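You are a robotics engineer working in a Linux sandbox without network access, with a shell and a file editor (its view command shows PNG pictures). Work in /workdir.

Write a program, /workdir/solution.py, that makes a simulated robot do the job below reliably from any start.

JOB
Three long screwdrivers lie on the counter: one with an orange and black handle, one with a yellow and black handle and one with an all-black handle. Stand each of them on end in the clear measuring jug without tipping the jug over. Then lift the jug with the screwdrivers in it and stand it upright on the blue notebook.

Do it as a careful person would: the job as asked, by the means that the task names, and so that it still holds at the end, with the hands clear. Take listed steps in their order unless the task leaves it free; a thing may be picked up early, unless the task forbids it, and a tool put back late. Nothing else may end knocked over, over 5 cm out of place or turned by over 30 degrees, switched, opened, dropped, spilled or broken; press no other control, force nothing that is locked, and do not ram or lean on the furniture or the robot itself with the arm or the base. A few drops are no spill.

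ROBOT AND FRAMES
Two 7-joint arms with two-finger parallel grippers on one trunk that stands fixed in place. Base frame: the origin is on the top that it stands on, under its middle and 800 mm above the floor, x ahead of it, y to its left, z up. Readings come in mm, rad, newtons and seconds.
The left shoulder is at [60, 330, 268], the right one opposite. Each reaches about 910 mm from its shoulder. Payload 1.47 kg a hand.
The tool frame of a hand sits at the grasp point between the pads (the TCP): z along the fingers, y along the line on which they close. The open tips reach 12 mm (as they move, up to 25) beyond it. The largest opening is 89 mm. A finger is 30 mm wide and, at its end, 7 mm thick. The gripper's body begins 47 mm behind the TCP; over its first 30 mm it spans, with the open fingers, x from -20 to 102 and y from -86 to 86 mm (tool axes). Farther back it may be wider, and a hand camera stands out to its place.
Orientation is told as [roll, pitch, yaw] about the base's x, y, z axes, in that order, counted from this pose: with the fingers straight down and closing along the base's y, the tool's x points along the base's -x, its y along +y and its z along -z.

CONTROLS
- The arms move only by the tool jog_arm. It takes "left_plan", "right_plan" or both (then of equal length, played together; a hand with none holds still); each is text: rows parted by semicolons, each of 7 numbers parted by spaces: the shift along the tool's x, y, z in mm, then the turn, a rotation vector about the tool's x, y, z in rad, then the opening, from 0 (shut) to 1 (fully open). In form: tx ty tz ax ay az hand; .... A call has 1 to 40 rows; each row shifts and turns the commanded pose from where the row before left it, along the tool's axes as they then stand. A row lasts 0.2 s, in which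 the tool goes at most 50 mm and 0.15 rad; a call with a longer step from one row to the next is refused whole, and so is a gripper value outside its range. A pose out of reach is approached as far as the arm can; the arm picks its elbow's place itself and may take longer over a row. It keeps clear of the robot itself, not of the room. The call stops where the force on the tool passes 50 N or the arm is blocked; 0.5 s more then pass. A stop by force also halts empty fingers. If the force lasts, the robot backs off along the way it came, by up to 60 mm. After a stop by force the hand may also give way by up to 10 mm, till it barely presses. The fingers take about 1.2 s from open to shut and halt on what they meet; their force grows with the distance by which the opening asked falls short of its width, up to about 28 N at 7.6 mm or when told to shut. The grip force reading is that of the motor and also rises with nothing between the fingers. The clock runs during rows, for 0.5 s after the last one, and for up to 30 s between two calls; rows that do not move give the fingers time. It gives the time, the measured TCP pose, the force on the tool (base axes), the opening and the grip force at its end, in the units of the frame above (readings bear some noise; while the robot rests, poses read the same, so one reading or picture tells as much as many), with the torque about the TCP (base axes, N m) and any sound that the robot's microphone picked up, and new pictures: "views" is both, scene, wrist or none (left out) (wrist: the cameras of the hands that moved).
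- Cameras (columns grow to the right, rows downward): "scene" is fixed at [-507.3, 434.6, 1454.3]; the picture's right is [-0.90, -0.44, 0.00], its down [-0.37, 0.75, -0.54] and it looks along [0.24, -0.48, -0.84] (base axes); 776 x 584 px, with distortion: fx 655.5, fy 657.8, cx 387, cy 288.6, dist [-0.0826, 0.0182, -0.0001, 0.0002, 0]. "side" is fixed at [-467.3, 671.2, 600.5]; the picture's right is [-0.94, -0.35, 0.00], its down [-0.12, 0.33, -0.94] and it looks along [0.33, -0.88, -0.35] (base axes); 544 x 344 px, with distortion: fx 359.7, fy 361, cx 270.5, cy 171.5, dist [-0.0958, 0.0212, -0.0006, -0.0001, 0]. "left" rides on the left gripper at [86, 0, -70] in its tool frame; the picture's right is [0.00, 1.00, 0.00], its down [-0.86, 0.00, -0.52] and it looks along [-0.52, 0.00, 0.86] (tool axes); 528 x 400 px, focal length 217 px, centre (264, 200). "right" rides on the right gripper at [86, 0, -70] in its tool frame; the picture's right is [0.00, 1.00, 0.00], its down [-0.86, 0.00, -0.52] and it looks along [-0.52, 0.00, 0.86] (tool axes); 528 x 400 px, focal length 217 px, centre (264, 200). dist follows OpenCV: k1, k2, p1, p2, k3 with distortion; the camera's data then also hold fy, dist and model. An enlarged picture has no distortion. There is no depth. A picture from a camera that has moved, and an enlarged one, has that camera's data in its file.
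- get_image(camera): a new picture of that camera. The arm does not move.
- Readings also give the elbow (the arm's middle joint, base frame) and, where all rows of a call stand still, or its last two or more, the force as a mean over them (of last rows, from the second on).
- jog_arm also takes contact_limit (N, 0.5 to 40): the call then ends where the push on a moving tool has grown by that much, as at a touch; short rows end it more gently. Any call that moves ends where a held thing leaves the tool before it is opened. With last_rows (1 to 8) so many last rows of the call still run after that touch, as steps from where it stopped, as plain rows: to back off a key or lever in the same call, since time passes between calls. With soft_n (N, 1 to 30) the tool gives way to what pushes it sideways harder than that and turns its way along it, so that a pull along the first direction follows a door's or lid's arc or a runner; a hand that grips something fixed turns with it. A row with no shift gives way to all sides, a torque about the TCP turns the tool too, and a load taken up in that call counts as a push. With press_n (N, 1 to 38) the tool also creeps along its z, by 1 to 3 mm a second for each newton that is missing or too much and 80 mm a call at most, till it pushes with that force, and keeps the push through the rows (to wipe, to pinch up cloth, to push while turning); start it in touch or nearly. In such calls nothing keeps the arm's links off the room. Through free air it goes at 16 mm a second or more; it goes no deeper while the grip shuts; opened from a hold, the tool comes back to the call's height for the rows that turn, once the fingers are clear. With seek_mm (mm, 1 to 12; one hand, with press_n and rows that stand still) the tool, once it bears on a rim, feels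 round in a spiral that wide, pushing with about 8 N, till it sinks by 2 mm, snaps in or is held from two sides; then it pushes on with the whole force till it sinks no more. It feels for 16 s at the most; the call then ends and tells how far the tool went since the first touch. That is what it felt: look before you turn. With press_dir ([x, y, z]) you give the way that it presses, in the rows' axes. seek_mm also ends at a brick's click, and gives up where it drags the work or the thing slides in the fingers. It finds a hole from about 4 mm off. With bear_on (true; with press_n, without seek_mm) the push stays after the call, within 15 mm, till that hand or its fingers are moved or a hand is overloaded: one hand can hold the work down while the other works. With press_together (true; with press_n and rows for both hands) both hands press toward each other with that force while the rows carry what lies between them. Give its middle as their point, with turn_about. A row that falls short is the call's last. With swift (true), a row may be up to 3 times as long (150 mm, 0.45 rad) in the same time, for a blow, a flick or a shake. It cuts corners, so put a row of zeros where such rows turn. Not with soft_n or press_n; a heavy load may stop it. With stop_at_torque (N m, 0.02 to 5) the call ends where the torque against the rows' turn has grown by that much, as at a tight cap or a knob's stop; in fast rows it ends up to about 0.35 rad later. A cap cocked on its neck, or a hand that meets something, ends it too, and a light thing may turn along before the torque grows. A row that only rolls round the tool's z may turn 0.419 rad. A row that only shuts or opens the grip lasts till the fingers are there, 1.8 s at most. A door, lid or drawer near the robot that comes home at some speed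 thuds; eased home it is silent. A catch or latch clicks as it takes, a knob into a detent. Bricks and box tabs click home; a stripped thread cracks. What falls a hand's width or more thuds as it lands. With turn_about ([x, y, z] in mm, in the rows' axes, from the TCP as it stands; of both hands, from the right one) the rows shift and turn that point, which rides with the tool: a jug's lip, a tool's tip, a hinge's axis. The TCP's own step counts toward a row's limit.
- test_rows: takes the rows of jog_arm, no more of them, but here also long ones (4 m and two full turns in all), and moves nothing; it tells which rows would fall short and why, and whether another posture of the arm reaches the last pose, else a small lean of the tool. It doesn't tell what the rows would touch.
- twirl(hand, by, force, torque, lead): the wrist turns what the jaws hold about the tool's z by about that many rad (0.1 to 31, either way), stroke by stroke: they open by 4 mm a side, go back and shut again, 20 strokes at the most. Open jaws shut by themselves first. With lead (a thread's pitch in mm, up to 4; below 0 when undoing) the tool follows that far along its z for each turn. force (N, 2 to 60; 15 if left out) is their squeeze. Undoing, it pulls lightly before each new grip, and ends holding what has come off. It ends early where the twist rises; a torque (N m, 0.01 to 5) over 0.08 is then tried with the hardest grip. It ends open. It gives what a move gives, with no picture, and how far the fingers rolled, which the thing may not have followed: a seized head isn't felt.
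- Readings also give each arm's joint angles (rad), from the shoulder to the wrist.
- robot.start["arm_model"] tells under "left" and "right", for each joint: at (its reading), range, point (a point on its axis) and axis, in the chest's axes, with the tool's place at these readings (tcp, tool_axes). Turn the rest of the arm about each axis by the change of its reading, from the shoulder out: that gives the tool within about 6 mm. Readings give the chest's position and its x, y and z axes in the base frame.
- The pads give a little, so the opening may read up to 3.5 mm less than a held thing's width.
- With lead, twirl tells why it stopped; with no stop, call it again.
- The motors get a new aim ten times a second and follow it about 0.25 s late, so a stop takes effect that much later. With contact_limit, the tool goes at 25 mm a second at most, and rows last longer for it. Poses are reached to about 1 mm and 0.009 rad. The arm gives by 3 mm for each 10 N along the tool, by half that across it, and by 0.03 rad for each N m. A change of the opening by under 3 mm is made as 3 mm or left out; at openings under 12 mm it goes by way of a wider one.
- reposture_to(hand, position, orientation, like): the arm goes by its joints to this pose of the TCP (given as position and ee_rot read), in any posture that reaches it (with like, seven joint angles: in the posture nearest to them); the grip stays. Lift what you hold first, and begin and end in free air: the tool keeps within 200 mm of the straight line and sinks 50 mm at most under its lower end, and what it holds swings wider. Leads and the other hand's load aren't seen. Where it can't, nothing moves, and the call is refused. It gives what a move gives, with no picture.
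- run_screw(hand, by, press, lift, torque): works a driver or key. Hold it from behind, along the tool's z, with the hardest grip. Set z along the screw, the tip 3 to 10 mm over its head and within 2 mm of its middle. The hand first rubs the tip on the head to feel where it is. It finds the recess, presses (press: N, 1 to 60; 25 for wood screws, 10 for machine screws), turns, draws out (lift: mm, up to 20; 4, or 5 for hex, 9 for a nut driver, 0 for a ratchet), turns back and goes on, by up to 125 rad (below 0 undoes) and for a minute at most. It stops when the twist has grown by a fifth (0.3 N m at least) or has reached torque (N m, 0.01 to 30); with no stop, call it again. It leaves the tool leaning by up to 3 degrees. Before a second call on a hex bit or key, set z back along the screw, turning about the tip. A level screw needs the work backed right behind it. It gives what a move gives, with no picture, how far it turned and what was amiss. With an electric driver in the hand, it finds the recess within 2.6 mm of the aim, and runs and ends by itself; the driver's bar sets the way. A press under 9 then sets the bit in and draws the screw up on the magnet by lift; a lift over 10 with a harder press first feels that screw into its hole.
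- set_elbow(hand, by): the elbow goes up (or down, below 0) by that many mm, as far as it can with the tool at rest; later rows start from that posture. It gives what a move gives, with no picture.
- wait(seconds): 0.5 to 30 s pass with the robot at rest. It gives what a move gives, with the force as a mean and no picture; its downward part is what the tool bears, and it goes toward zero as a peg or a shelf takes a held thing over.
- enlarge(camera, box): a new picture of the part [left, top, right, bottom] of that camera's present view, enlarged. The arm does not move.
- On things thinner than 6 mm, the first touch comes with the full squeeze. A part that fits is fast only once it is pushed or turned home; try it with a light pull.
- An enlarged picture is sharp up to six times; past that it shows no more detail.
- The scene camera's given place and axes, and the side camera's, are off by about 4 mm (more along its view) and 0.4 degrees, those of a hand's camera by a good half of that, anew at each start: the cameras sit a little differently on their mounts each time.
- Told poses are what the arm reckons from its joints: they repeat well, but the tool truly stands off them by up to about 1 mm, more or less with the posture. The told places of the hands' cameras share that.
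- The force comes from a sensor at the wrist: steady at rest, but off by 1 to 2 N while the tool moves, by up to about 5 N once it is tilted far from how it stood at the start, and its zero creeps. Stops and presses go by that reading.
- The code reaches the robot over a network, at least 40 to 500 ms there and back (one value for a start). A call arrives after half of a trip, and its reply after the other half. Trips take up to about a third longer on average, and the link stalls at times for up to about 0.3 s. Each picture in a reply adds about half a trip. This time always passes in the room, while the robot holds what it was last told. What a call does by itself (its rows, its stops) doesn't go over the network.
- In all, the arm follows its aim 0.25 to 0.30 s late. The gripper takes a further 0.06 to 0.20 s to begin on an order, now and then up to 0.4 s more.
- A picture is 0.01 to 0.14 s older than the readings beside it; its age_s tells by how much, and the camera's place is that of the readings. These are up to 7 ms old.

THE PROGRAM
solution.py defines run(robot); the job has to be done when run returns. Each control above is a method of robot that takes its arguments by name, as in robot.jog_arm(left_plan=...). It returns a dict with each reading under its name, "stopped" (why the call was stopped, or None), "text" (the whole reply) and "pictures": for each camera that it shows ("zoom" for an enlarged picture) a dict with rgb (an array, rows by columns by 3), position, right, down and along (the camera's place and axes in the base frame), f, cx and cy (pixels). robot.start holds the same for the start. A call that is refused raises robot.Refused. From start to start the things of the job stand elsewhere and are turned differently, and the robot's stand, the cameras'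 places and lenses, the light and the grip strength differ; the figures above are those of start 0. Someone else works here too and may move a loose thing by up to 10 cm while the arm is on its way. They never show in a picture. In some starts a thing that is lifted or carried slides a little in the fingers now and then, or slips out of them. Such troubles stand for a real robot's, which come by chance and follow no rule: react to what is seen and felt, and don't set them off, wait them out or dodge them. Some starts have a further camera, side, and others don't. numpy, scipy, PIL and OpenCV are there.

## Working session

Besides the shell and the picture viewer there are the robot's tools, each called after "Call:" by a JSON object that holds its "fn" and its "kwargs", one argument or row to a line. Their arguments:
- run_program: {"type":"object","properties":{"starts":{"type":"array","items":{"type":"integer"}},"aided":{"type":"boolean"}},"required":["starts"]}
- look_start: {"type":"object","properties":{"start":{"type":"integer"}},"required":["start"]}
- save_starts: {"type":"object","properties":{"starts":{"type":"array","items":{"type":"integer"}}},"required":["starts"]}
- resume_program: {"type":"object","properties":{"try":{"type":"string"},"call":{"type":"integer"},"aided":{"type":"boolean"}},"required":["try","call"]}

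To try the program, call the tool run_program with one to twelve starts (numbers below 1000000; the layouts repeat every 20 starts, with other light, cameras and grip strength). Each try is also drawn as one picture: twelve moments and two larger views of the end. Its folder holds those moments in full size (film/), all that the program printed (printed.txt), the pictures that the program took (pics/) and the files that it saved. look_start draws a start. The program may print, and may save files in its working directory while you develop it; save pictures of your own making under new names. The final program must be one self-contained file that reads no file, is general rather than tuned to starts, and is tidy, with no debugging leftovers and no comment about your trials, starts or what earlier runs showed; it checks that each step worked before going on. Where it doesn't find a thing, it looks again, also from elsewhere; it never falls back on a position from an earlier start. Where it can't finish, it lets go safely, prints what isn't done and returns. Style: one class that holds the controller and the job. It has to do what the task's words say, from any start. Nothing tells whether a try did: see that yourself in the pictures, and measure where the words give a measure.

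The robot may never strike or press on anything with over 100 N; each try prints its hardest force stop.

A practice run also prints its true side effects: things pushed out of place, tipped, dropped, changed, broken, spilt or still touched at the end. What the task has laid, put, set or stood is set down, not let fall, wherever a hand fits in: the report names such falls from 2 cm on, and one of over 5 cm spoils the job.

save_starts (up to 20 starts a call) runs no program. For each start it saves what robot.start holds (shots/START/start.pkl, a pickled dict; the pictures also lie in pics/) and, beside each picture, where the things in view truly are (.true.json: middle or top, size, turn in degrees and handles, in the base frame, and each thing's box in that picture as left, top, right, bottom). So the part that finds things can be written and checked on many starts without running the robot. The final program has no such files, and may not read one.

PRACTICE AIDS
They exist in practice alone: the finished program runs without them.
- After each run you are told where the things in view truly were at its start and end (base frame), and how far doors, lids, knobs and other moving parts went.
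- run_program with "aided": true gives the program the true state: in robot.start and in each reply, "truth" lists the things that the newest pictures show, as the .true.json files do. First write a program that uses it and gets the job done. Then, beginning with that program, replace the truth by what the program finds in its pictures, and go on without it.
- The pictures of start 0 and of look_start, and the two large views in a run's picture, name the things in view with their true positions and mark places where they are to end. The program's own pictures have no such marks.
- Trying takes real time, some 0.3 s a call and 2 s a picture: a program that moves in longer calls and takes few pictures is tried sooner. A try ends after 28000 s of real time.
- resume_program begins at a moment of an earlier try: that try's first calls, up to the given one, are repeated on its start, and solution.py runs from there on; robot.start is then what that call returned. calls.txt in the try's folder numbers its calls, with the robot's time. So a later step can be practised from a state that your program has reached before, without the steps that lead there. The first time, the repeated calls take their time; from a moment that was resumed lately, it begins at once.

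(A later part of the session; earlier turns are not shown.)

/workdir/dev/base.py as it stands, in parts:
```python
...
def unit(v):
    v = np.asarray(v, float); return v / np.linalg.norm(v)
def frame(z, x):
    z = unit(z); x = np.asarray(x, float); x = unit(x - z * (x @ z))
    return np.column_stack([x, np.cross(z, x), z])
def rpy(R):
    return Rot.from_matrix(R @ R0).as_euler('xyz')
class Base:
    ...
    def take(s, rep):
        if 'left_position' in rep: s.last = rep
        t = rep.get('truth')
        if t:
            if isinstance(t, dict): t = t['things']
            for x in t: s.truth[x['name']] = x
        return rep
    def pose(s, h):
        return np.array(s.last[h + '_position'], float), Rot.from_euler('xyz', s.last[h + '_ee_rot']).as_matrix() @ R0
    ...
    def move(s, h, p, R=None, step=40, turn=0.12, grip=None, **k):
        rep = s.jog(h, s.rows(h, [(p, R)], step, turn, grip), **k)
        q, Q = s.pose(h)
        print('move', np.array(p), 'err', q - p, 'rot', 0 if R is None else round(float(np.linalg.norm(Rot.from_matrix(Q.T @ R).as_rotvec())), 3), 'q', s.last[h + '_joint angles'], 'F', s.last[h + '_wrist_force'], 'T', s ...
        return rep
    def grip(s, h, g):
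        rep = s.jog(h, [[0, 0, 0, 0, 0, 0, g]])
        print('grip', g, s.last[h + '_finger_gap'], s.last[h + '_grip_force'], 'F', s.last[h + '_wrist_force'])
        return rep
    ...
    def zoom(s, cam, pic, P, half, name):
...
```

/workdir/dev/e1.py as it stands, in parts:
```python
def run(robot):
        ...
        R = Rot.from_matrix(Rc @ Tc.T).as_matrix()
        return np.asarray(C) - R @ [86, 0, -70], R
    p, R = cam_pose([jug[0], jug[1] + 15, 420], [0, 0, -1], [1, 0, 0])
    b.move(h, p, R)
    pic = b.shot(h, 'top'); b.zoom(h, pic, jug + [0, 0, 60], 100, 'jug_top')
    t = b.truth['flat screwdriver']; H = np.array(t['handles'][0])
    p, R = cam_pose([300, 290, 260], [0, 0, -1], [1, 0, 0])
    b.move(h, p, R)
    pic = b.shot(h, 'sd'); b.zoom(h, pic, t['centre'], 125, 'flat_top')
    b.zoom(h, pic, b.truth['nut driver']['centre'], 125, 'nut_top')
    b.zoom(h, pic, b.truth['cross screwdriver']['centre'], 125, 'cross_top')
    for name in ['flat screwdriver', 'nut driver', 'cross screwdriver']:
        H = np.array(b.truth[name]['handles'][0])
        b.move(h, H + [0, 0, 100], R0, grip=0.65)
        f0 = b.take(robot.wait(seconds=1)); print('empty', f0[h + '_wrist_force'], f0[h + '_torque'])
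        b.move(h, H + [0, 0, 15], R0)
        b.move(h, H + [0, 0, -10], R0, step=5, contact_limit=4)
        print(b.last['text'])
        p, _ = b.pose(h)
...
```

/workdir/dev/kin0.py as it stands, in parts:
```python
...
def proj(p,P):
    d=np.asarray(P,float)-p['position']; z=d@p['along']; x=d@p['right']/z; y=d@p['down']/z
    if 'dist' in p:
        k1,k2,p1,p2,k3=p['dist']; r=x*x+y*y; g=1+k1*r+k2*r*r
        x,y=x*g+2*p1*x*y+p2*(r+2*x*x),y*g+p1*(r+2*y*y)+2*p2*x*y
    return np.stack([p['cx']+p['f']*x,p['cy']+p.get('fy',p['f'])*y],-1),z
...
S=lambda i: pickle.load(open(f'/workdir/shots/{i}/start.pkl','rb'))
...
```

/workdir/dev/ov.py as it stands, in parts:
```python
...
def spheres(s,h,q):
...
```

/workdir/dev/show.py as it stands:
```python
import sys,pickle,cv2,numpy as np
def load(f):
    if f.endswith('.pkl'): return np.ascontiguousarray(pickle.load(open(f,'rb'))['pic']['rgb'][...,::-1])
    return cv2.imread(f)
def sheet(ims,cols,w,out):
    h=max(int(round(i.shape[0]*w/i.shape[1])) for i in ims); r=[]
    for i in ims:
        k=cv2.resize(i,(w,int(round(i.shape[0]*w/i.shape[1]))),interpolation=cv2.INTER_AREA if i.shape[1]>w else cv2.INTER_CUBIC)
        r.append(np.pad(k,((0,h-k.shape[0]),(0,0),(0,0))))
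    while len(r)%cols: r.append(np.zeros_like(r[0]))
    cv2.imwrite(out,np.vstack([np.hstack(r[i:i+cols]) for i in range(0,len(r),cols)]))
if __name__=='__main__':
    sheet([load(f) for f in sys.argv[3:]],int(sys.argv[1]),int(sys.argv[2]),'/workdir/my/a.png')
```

View /workdir/my/a.png

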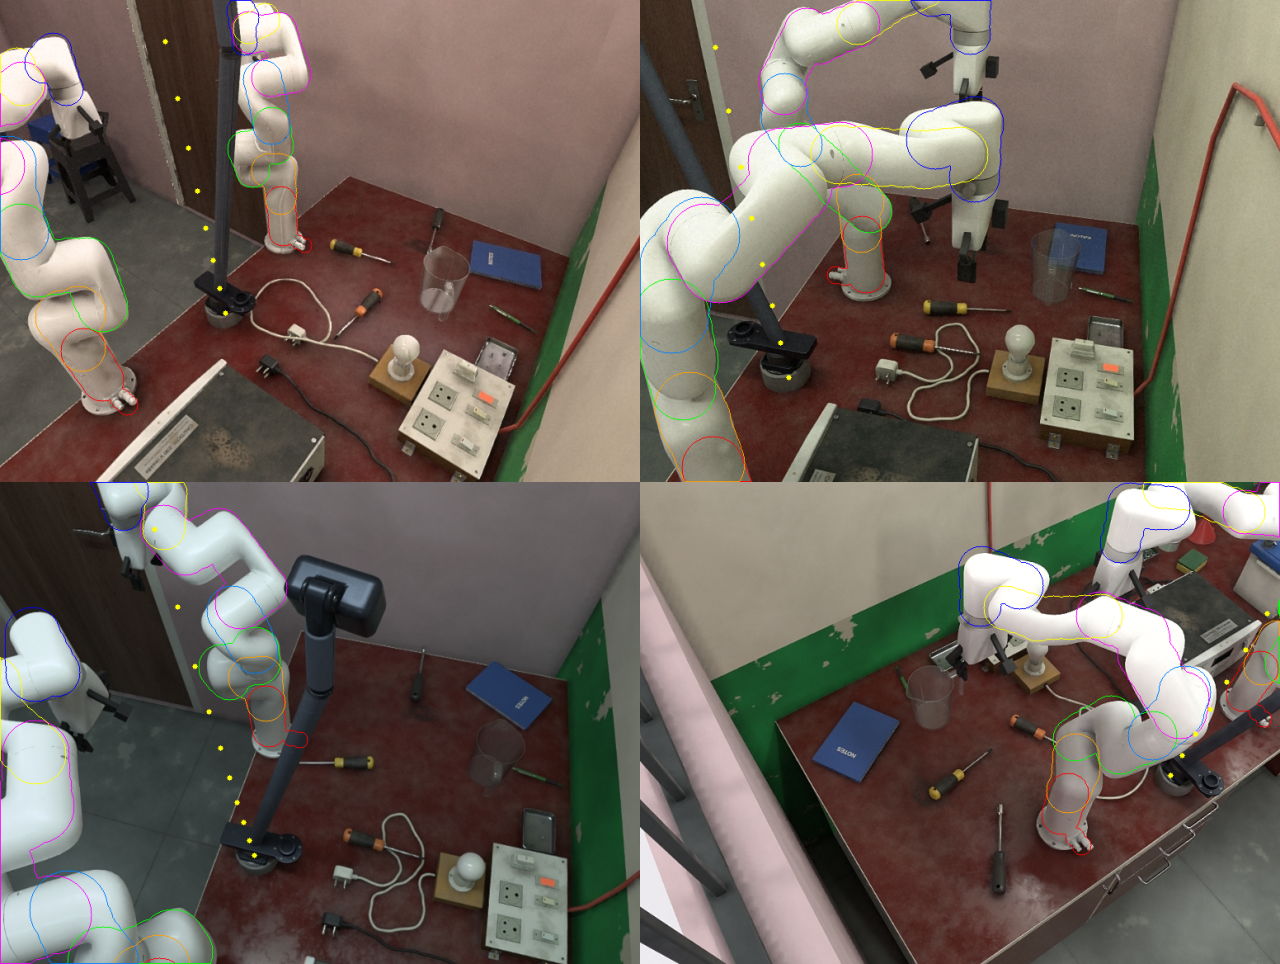

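```bash
cd /workdir
python3 - <<'EOF'
import sys; sys.path.insert(0,'dev')
from kin0 import *
from scipy.ndimage import map_coordinates as mc
from scipy.optimize import least_squares
p=pickle.load(open('runs/002_start9/jug_top.pkl','rb'))['pic']; G=p['rgb'][...,1].astype(float)
def prof(c,z,rs,a):
    P=np.stack([c[0]+rs*np.cos(a),c[1]+rs*np.sin(a),0*rs+z],-1); uv,_=proj(p,P); return mc(G,[uv[:,1]-.5,uv[:,0]-.5],order=1)
rs=np.arange(52,78,.1); A=np.radians(np.arange(0,360,5)); r=[]
for a in A:
    v=prof((520,370),145,rs,a)*2-prof((520,370),145,rs-2,a)-prof((520,370),145,rs+2,a); r.append(rs[v.argmax()])
r=np.array(r); X=np.c_[r*np.cos(A),r*np.sin(A)]; m=np.abs(np.degrees(A)-90)>55
f=least_squares(lambda t:np.linalg.norm(X[m]-t[:2],axis=1)-t[2],[0,0,59],loss='cauchy',f_scale=.3); print(f.x)
Y=X-f.x[:2]; print(np.c_[np.degrees(np.arctan2(Y[:,1],Y[:,0]))-90,np.linalg.norm(Y,axis=1)][6:31].T.round(1))
rs=np.arange(40,56,.5); print(np.mean([prof(np.array([520,370])+f.x[:2],3,rs,a) for a in A],0).round())
# screwdriver orthos
rows=[]
for n,c in [('flat_top',(300,290)),('nut_top',(300,450)),('cross_top',(320,170))]:
    p=pickle.load(open(f'runs/002_start9/{n}.pkl','rb'))['pic']
    x,y=np.meshgrid(np.arange(-130,130,.25),np.arange(-25,25,.25)); uv,_=proj(p,np.stack([c[0]-x,c[1]+y,0*x+15],-1))
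    o=cv2.remap(np.ascontiguousarray(p['rgb'][...,::-1]),uv[...,0].astype('f4'),uv[...,1].astype('f4'),cv2.INTER_LINEAR)
    for k in range(-120,130,10): cv2.line(o,((k+130)*4,0),((k+130)*4,8),(0,255,0)); 
    for k in range(-120,130,20): cv2.putText(o,str(k),((k+130)*4-10,20),0,.4,(0,255,0))
    rows.append(o)
cv2.imwrite('my/a.png',np.vstack(rows))
EOF
```

```text
[-0.84  0.07 59.09]
[[-60.5 -55.5 -50.6 -45.6 -40.7 -35.7 -30.7 -25.8 -20.8 -15.7 -10.7  -5.7  -0.7   4.3   9.3  14.3  19.3  24.3  29.3  34.4  39.4  44.5  49.5  54.6  59.7]
 [ 59.1  58.9  58.9  59.1  59.1  59.   59.4  60.3  61.7  64.1  67.1  69.6  70.6  70.9  68.2  65.4  62.8  61.1  60.2  59.6  59.3  58.9  59.4  59.2  59.2]]
[116. 116. 117. 117. 118. 118. 118. 118. 118. 119. 121. 125. 132. 141. 148. 144. 132. 115. 101.  90.  84.  80.  77.  75.  75.  75.  74.  74.  74.  74.  74.  74.]
```

View /workdir/my/a.png

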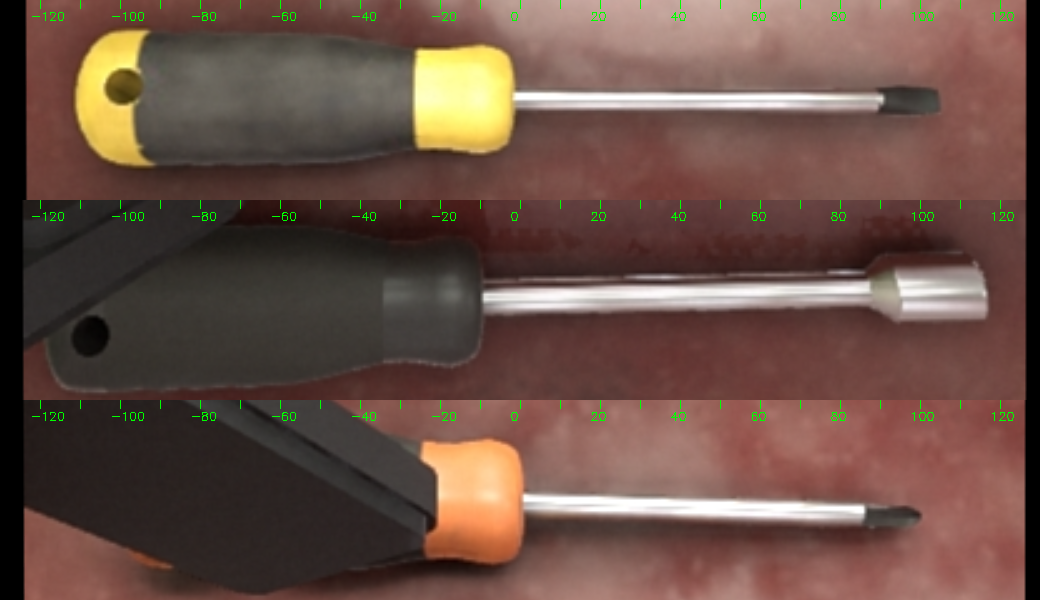

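```bash
cd /workdir
cat > dev/e2.py <<'EOF'
import sys; sys.path.insert(0,'/workdir/dev')
def chain(m,q):
    T=np.eye(4)
    for a,p,at,qi in zip(m['axis'],m['point'],m['at'],q):
        a=np.array(a)/np.linalg.norm(a); R=Rot.from_rotvec(a*(qi-at)).as_matrix(); E=np.eye(4); E[:3,:3]=R; E[:3,3]=p-R@p
        T=T@E
    return T[:3,:3]@m['tcp']+T[:3,3]+[0,0,268], T[:3,:3]@np.array(m['tool_axes']).T
def run(robot):
    b = Base(robot); h = 'left'; m = robot.start['arm_model'][h]
    side = robot.start['pictures']['side']
    def rep(q, hh='left'):
        p, R = chain(robot.start['arm_model'][hh], q); t = b.last['clock']
        try:
            r = b.take(robot.reposture_to(hand=hh, position=p.tolist(), orientation=rpy(R).tolist(), like=list(q)))
            print('rep', q, '->', r[hh + '_joint angles'], 'perr', b.pose(hh)[0] - p, 'dt %.1f' % (r['clock'] - t), r['stopped'], '|', r['text'].split('chest axes')[1][52:])
        except robot.Refused as e: print('refused', q, e)
    rep([-0.5, -0.5, 0, 1.9, 0, 1.7, -2.0], 'right')
    p = np.array([380, 300, 270.]); d = unit(p + [0, 0, 60] - side['position'])
    R = frame([0, 0, -1] + d * d[2], d)
    b.move(h, p, R)
    for g in (1, 0.6, 0.3, 0):
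        b.grip(h, g); b.zoom('side', side, p + [0, 0, 80], 130, 'g%d' % (g * 10))
    b.grip(h, 0.6)
    print(robot.test_rows(left_plan='0 0 -50 0 0 0 0.6; 0 0 -2000 0 0 0 0.6'))
    for q in ([0, 0, 0, 1.7, 0, 1.45, 0], [-0.8, 0.3, 1.0, 2.0, -0.3, 1.0, 0.5], [1.0, 0.6, -1.4, 2.2, 0.7, 1.0, -1.0], [0.2, 0.1, -0.1, 2.2, 0, 1.3, 1.5]):
        rep(q); p, R = b.pose(h)
        b.move(h, p + [0, 0, -1], R); b.move(h, p + [0, 0, -60], R); b.move(h, p, R); b.move(h, p + [60, 0, 0], R);  b.move(h, p, R)
    rep([0, 0, 0, 1.7, 0, 1.45, 0]); rep([0.02, 0, 0, 1.7, 0, 1.45, 0]); rep([1.5, 0, -1.5, 1.7, 0, 1.45, 0]); rep([2.9, -0.3, -2.9, 1.9, 0, 1.45, 0])
    rep([0, 0, 0, 1.7, 0, 1.45, 2.5]); rep([0, 0, 0, 1.7, 0, 1.45, -2.5])
EOF
cat dev/base.py dev/e2.py > solution.py
```

```text
(no output)
```

Call:
{"fn": "run_program", "kwargs": {
  "starts": [9],
  "aided": true
}}

```text
start 9: the program crashed; ended at 13 s after 12 calls; force stops 0; side effects: none; picture: runs/003_start9/film.png
truly, at the start (base frame, mm): cross screwdriver middle [320.0, 170.0, 15.0], turned 180.0 degrees; measuring jug middle [520.0, 355.0, 73.0], turned -90.0 degrees; flat screwdriver middle [300.0, 290.0, 15.0], turned 180.0 degrees; nut driver middle [300.0, 450.0, 15.0], turned 180.0 degrees; notebook middle [660.0, 570.0, 7.0], turned -2.0 degrees; 60 watt test bulb middle [480.0, 50.0, 96.0], turned -180.0 degrees; shut inverter's cover screw middle [209.0, -240.0, 146.0], turned -90.0 degrees
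truly, at the end (base frame, mm): 
truly, parts that move: shut inverter power switch turns from -11 (shut) to 11 (open) degrees: -11 at the start, -11 to -11 on the way, -11 at the end
rep [-0.5, -0.5, 0, 1.9, 0, 1.7, -2.0] -> [-0.499, -0.503, -0.002, 1.902, -0.002, 1.698, -2.002] perr [-0.6   -0.792  0.125] dt 2.3 None | 0, 1.0]]
move [380. 300. 270.] err [0.6 0.  0.1] rot 0.005 q [-0.325, -0.553, 0.271, 2.407, 0.272, 1.302, 1.363] F [0.4, -0.4, -0.1] T [0.06, 0.06, 0.0] gap 88.7
grip 1 88.7 0.1 F [0.3, -0.4, 0.0]
zoom g10 [217, 81, 335, 170] (346, 544, 3) 1658.8 250.3 351.2 [ 0.024  0.977 -0.211] [ 0.024  0.977 -0.211]
grip 0.6 52.7 0.1 F [0.4, -0.4, 0.0]
zoom g6 [217, 81, 335, 170] (346, 544, 3) 1658.8 250.3 351.2 [ 0.024  0.977 -0.211] [ 0.024  0.977 -0.211]
grip 0.3 26.8 0.1 F [0.4, -0.3, 0.0]
zoom g3 [217, 81, 335, 170] (346, 544, 3) 1658.8 250.3 351.2 [ 0.024  0.977 -0.211] [ 0.024  0.977 -0.211]
grip 0 0.0 22.8 F [0.4, -0.5, 0.0]
zoom g0 [217, 81, 335, 170] (346, 544, 3) 1658.8 250.3 351.2 [ 0.024  0.977 -0.211] [ 0.024  0.977 -0.211]
grip 0.6 53.6 0.0 F [0.4, -0.4, 0.0]
Traceback (most recent call last):
  File "solution.py", line 88, in run
    print(robot.test_rows(left_plan='0 0 -50 0 0 0 0.6; 0 0 -2000 0 0 0 0.6'))
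          ~~~~~~~~~~~~~~~^^^^^^^^^^^^^^^^^^^^^^^^^^^^^^^^^^^^^^^^^^^^^^^^^^^^
Refused: -2000.0 is not a number from -1500 to 1500
```

```bash
cd /workdir; python3 dev/show.py 4 400 runs/003_start9/g{10,6,3,0}.pkl; python3 - <<'EOF'
import sys; sys.path.insert(0,'dev')
from kin0 import *
R0=np.diag([-1.,1,-1]); ims=[]
for n in ('g10','g6','g3','g0'):
    d=pickle.load(open(f'runs/003_start9/{n}.pkl','rb')); p=d['pic']; P=np.array(d['last']['left_position']); R=Rot.from_euler('xyz',d['last']['left_ee_rot']).as_matrix()@R0
    y,z=np.meshgrid(np.arange(-100,100,.5),np.arange(-190,40,.5)); uv,_=proj(p,P+y[...,None]*R[:,1]+z[...,None]*R[:,2])
    o=cv2.remap(np.ascontiguousarray(p['rgb'][...,::-1]),uv[...,0].astype('f4'),uv[...,1].astype('f4'),cv2.INTER_LINEAR); o=(255*(o/255)**.6).astype('u1')
    for a in range(-100,100,20):
        for b in range(-180,40,20): cv2.circle(o,((a+100)*2,(b+190)*2),2 if a==0 or b==0 else 1,(0,255,0),-1)
    ims.append(o)
cv2.imwrite('my/a.png',np.hstack(ims))
EOF
sed -i 's/0 0 -2000 0/0 0 -1000 0/; s/for g in (1, 0.6, 0.3, 0)/for g in ()/' dev/e2.py; cat dev/base.py dev/e2.py > solution.py
```

```text
(no output)
```

View /workdir/my/a.png

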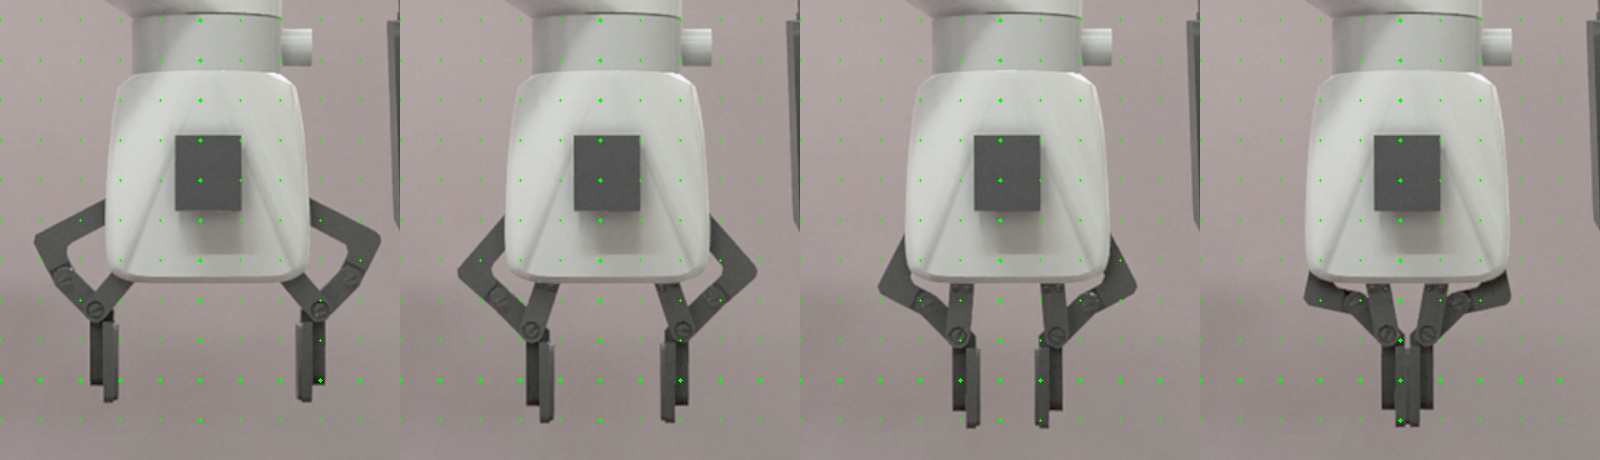

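Call:
{"fn": "run_program", "kwargs": {
  "starts": [9],
  "aided": true
}}

```text
start 9: the program ran to its end; ended at 60 s after 34 calls; force stops 1, the hardest at 69 N; side effects: jug was dragged, not carried; picture: runs/004_start9/film.png
truly, at the start (base frame, mm): cross screwdriver middle [320.0, 170.0, 15.0], turned 180.0 degrees; measuring jug middle [520.0, 355.0, 73.0], turned -90.0 degrees; flat screwdriver middle [300.0, 290.0, 15.0], turned 180.0 degrees; nut driver middle [300.0, 450.0, 15.0], turned 180.0 degrees; notebook middle [660.0, 570.0, 7.0], turned -2.0 degrees; 60 watt test bulb middle [480.0, 50.0, 96.0], turned -180.0 degrees; shut inverter's cover screw middle [209.0, -240.0, 146.0], turned -90.0 degrees
truly, at the end (base frame, mm): 
truly, parts that move: shut inverter power switch turns from -11 (shut) to 11 (open) degrees: -11 at the start, -11 to -11 on the way, -11 at the end
 0.033] F [0.2, -0.3, 0.3] T [0.06, 0.01, 0.0] gap 52.7
move [571.1 346.  126.7] err [-1.   0.4 -0.1] rot 0.011 q [-0.321, 0.358, 0.312, 1.876, -0.096, 1.059, 0.019] F [0.5, -0.2, 0.2] T [0.03, 0.07, 0.0] gap 52.7
move [631.1 346.  126.7] err [ 0.  -0.7 -0.8] rot 0.0 q [-0.265, 0.564, 0.291, 1.566, -0.136, 1.175, 0.035] F [-2.1, -0.4, 0.3] T [0.05, -0.21, 0.0] gap 52.7
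move [571.1 346.  126.7] err [0.1 0.9 0.4] rot 0.002 q [-0.314, 0.367, 0.304, 1.861, -0.094, 1.073, 0.007] F [0.5, -0.3, -0.3] T [0.04, 0.08, 0.0] gap 52.7
rep [0.2, 0.1, -0.1, 2.2, 0, 1.3, 1.5] -> [0.154, 0.099, -0.052, 2.199, -0.005, 1.299, 1.508] perr [ 0.447 -0.1    0.033] dt 2.6 None | ]
stops so far: 1, the hardest at 69 N
move [406.4 296.4 128.2] err [-0.2  0.2 -0.2] rot 0.002 q [0.154, 0.101, -0.052, 2.201, -0.003, 1.297, 1.506] F [0.3, 0.0, -0.5] T [0.01, 0.07, -0.01] gap 52.7
move [406.4 296.4  69.2] err [4.6 0.  9.4] rot 0.066 q [0.173, 0.178, -0.052, 2.265, -0.038, 1.117, 1.573] F [-3.9, 0.3, 20.9] T [1.87, -1.35, 0.34] gap 52.7
move [406.4 296.4 129.2] err [-3.6  2.6 -9.9] rot 0.068 q [0.133, 0.14, -0.056, 2.187, 0.026, 1.312, 1.438] F [0.4, -0.1, -0.5] T [0.02, 0.09, 0.0] gap 52.7
move [466.4 296.4 129.2] err [ 0.9 -0.4 -0.1] rot 0.004 q [0.141, 0.283, -0.058, 1.955, 0.003, 1.361, 1.489] F [0.5, 0.1, -0.2] T [0.0, 0.07, 0.0] gap 52.7
move [406.4 296.4 129.2] err [0.3 0.3 1.4] rot 0.004 q [0.152, 0.098, -0.054, 2.197, -0.002, 1.302, 1.504] F [0.5, 0.0, -0.4] T [0.0, 0.11, 0.0] gap 52.7
rep [0, 0, 0, 1.7, 0, 1.45, 0] -> [0.066, 0.0, -0.068, 1.7, 0.002, 1.449, 0.003] perr [0.827 0.055 0.676] dt 2.5 None | ]
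stops so far: 1, the hardest at 69 N
rep [0.02, 0, 0, 1.7, 0, 1.45, 0] -> [0.077, -0.002, -0.058, 1.7, 0.002, 1.449, 0.002] perr [0.321 0.276 0.276] dt 0.8 None | ]
stops so far: 1, the hardest at 69 N
rep [1.5, 0, -1.5, 1.7, 0, 1.45, 0] -> [0.066, 0.002, -0.068, 1.698, 0.002, 1.45, 0.0] perr [0.804 0.02  0.334] dt 2.5 None | ]
stops so far: 1, the hardest at 69 N
rep [2.9, -0.3, -2.9, 1.9, 0, 1.45, 0] -> [2.754, -0.312, -2.733, 1.895, -0.045, 1.456, 0.049] perr [ 1.263 -0.939  2.836] dt 3.8 None |  -0.0001, 1.0]]
stops so far: 1, the hardest at 69 N
rep [0, 0, 0, 1.7, 0, 1.45, 2.5] -> [0.234, 0.003, -0.236, 1.695, 0.002, 1.454, 2.498] perr [0.588 0.317 0.376] dt 3.9 None | ]
stops so far: 1, the hardest at 69 N
rep [0, 0, 0, 1.7, 0, 1.45, -2.5] -> [0.182, 0.002, -0.182, 1.696, 0.0, 1.452, -2.498] perr [ 0.158 -0.019  0.076] dt 6.4 None | ]
stops so far: 1, the hardest at 69 N
```

```bash
cd /workdir; head -24 runs/004_start9/printed.txt | cut -c1-600 | sed 's/ F \[.*//' | cut -c1-520
```

```text
rep [-0.5, -0.5, 0, 1.9, 0, 1.7, -2.0] -> [-0.501, -0.503, 0.0, 1.902, 0.0, 1.698, -1.997] perr [-0.2   -0.192 -0.075] dt 2.5 None | 0, 1.0]]
move [380. 300. 270.] err [ 0.1 -0.3  0. ] rot 0.003 q [-0.323, -0.56, 0.271, 2.414, 0.274, 1.297, 1.363]
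grip 0.6 52.7 0.1
{'stopped': None, 'text': 'left hand would fall short: row 2 (row 2: the arm is stretched; short by 696.0 mm and 0.0 rad; no clear posture reaches the last pose from here)', 'left hand would fall short': 'row 2 (row 2: the arm is stretched; short by 696.0 mm and 0.0 rad; no clear posture reaches the last pose from here)', 'truth': [], 'pictures': {}}
rep [0, 0, 0, 1.7, 0, 1.45, 0] -> [-0.155, -0.002, 0.157, 1.703, -0.002, 1.447, 0.002] perr [-0.073 -0.145 -0.224] dt 2.5 None | 0, 1.0]]
move [536.  329.9 345.1] err [ 0.1 -0.3 -0.1] rot 0.001 q [-0.155, -0.002, 0.157, 1.707, -0.002, 1.443, 0.003]
move [536.  329.9 286.1] err [-0.1  0.8  0.1] rot 0.001 q [-0.154, -0.003, 0.152, 1.874, -0.002, 1.278, 0.002]
move [536.  329.9 346.1] err [ 0.  -0.5  0. ] rot 0.004 q [-0.15, -0.003, 0.15, 1.705, -0.002, 1.445, 0.003]
move [596.  329.9 346.1] err [-0.2 -0.4  1.3] rot 0.008 q [-0.131, 0.223, 0.155, 1.421, -0.033, 1.511, 0.017]
move [536.  329.9 346.1] err [ 0.9 -0.3 -1.7] rot 0.003 q [-0.147, 0.0, 0.148, 1.705, -0.002, 1.442, 0.005]
rep [-0.8, 0.3, 1.0, 2.0, -0.3, 1.0, 0.5] -> [-0.806, 0.298, 1.005, 2.005, -0.298, 0.995, 0.496] perr [-0.08   0.105 -0.456] dt 2.6 None | ]
move [557.8 265.8 167.4] err [0. 0. 1.] rot 0.0 q [-0.806, 0.298, 1.004, 2.004, -0.298, 0.995, 0.496]
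move [557.8 265.8 108.4] err [ 2.7 -2.   5. ] rot 0.01 q [-0.71, 0.403, 0.904, 2.051, -0.424, 0.876, 0.581]
move [557.8 265.8 168.4] err [-2.6  2.7 -5.3] rot 0.009 q [-0.82, 0.302, 1.009, 2.019, -0.297, 0.983, 0.492]
move [617.8 265.8 168.4] err [ 0.7 -0.4 -0.3] rot 0.004 q [-0.621, 0.517, 0.883, 1.735, -0.436, 1.1, 0.553]
move [557.8 265.8 168.4] err [-0.6  0.9  0.1] rot 0.005 q [-0.822, 0.295, 1.018, 2.012, -0.297, 0.986, 0.496]
rep [1.0, 0.6, -1.4, 2.2, 0.7, 1.0, -1.0] -> [-0.326, 0.367, 0.321, 1.862, -0.101, 1.072, 0.014] perr [  83.22  -122.035   16.198] dt 1.9 stopped (left hand): the force on the tool passed its limit at 69 N (the readings are from after the stop); the commanded pose is now the measured one | , 0.0001, 1.0]]
stops so far: 1, the hardest at 69 N
stopped (left hand): the force on the tool passed its limit at 69 N (the readings are from after the stop); the commanded pose is now the measured one
move [571.1 346.  125.7] err [ 0.2 -6.3 -0.2] rot 0.026 q [-0.335, 0.368, 0.333, 1.868, -0.084, 1.061, -0.005]
move [571.1 346.   66.7] err [ 0.4 -0.2  0.6] rot 0.003 q [-0.311, 0.466, 0.298, 1.906, -0.134, 0.934, 0.033]
move [571.1 346.  126.7] err [-1.   0.4 -0.1] rot 0.011 q [-0.321, 0.358, 0.312, 1.876, -0.096, 1.059, 0.019]
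move [631.1 346.  126.7] err [ 0.  -0.7 -0.8] rot 0.0 q [-0.265, 0.564, 0.291, 1.566, -0.136, 1.175, 0.035]
move [571.1 346.  126.7] err [0.1 0.9 0.4] rot 0.002 q [-0.314, 0.367, 0.304, 1.861, -0.094, 1.073, 0.007]
```

```bash
cd /workdir
cat > dev/col.py <<'EOF'
import sys; sys.path.insert(0,'/workdir/dev')
from kin0 import *
import json
from ov import spheres
W=900; can=np.full((W,W*2,3),30,np.uint8); rng=np.random.default_rng(0)
def put(c,col,n=40):
    c=np.atleast_2d(c).astype(float)+4; l=np.log(c)
    for k in rng.permutation(len(l))[:n]:
        a=l[k,0]-l[k,1]; b=l[k,1]-l[k,2]
        cv2.circle(can,(int(350+a*400),int(600-b*400)),1,col,-1); cv2.circle(can,(int(W+350+a*400),int(W-(l[k].mean()-2)*240)),1,col,-1)
for i in range(20):
    s=S(i); T={t['name']:t for t in json.load(open(f'/workdir/shots/{i}/pics/000_scene.true.json'))['things']}
    sg=np.sign(T['notebook']['centre'][0]); oy={6:-400,16:-400,18:-400,10:-200,7:-100,19:-100,9:-50,5:-50}.get(i,0)
    if i==1: oy=-50
    for cam in ('scene','left'):
        p=s['pictures'][cam]; im=p['rgb']; M=np.zeros(im.shape[:2],np.uint8)
        for h in ('left','right'):
            for P,r,k in spheres(s,h,s[h+'_joint angles'])+[(np.array(s[h+'_position'])+[0,0,z],90,7) for z in (20,100)]*(cam!=h):
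                uv,z=proj(p,P)
                if z>100 and abs(uv).max()<1200: cv2.circle(M,tuple(int(x) for x in uv),int((r+15)*p['f']/z),255,-1)
        if cam=='left': M[230:]=255
        def px(P):
            uv,z=proj(p,np.atleast_2d(P)); u=uv.astype(int); ok=(z>0)&(u[:,0]>=0)&(u[:,1]>=0)&(u[:,0]<im.shape[1])&(u[:,1]<im.shape[0]); u=u[ok]; u=u[M[u[:,1],u[:,0]]==0]
            return im[u[:,1],u[:,0]]
        C=lambda x,y,z: np.stack(np.broadcast_arrays(sg*x,sg*(y+oy),z),-1)
        c=px(C(rng.uniform(100,420,300),rng.uniform(300,780,300),0)); put(c,(60,60,255),80)
        put(px(C(rng.uniform(100,700,50),900,rng.uniform(0,300,50))),(255,150,255),15)
        for n,col in (('cross screwdriver',(0,140,255)),('flat screwdriver',(0,255,255)),('nut driver',None)):
            t=T[n]; d=np.array([np.cos(np.radians(t['yaw'])),np.sin(np.radians(t['yaw'])),0]); b=np.array(t['centre'])-d*t['size'][0]/2
            if col: put(px(b+d*rng.uniform(90,98,(8,1))+rng.normal(0,2,(8,3))),col)
            put(px(b+d*rng.uniform(35,70,(8,1))+rng.normal(0,3,(8,3))),(255,255,255))
        put(px(np.array(T['notebook']['centre'])+rng.normal(0,25,(10,3))*[1,1,0]),(255,100,0))
for a in np.arange(-.5,1.3,.25):
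    for o in (0,W): cv2.putText(can,'%.2f'%a,(int(o+350+a*400)-15,W-5),0,.4,(0,255,0)); cv2.line(can,(int(o+350+a*400),0),(int(o+350+a*400),W-20),(60,60,60))
    cv2.putText(can,'%.2f'%a,(0,int(600-a*400)),0,.4,(0,255,0))
for l in (3,4,5): cv2.putText(can,str(l),(W,int(W-(l-2)*240)),0,.5,(0,255,0))
cv2.imwrite('/workdir/my/a.png',cv2.resize(can,None,fx=.75,fy=.75,interpolation=cv2.INTER_AREA))
EOF
python3 dev/col.py
```

```text
(no output)
```

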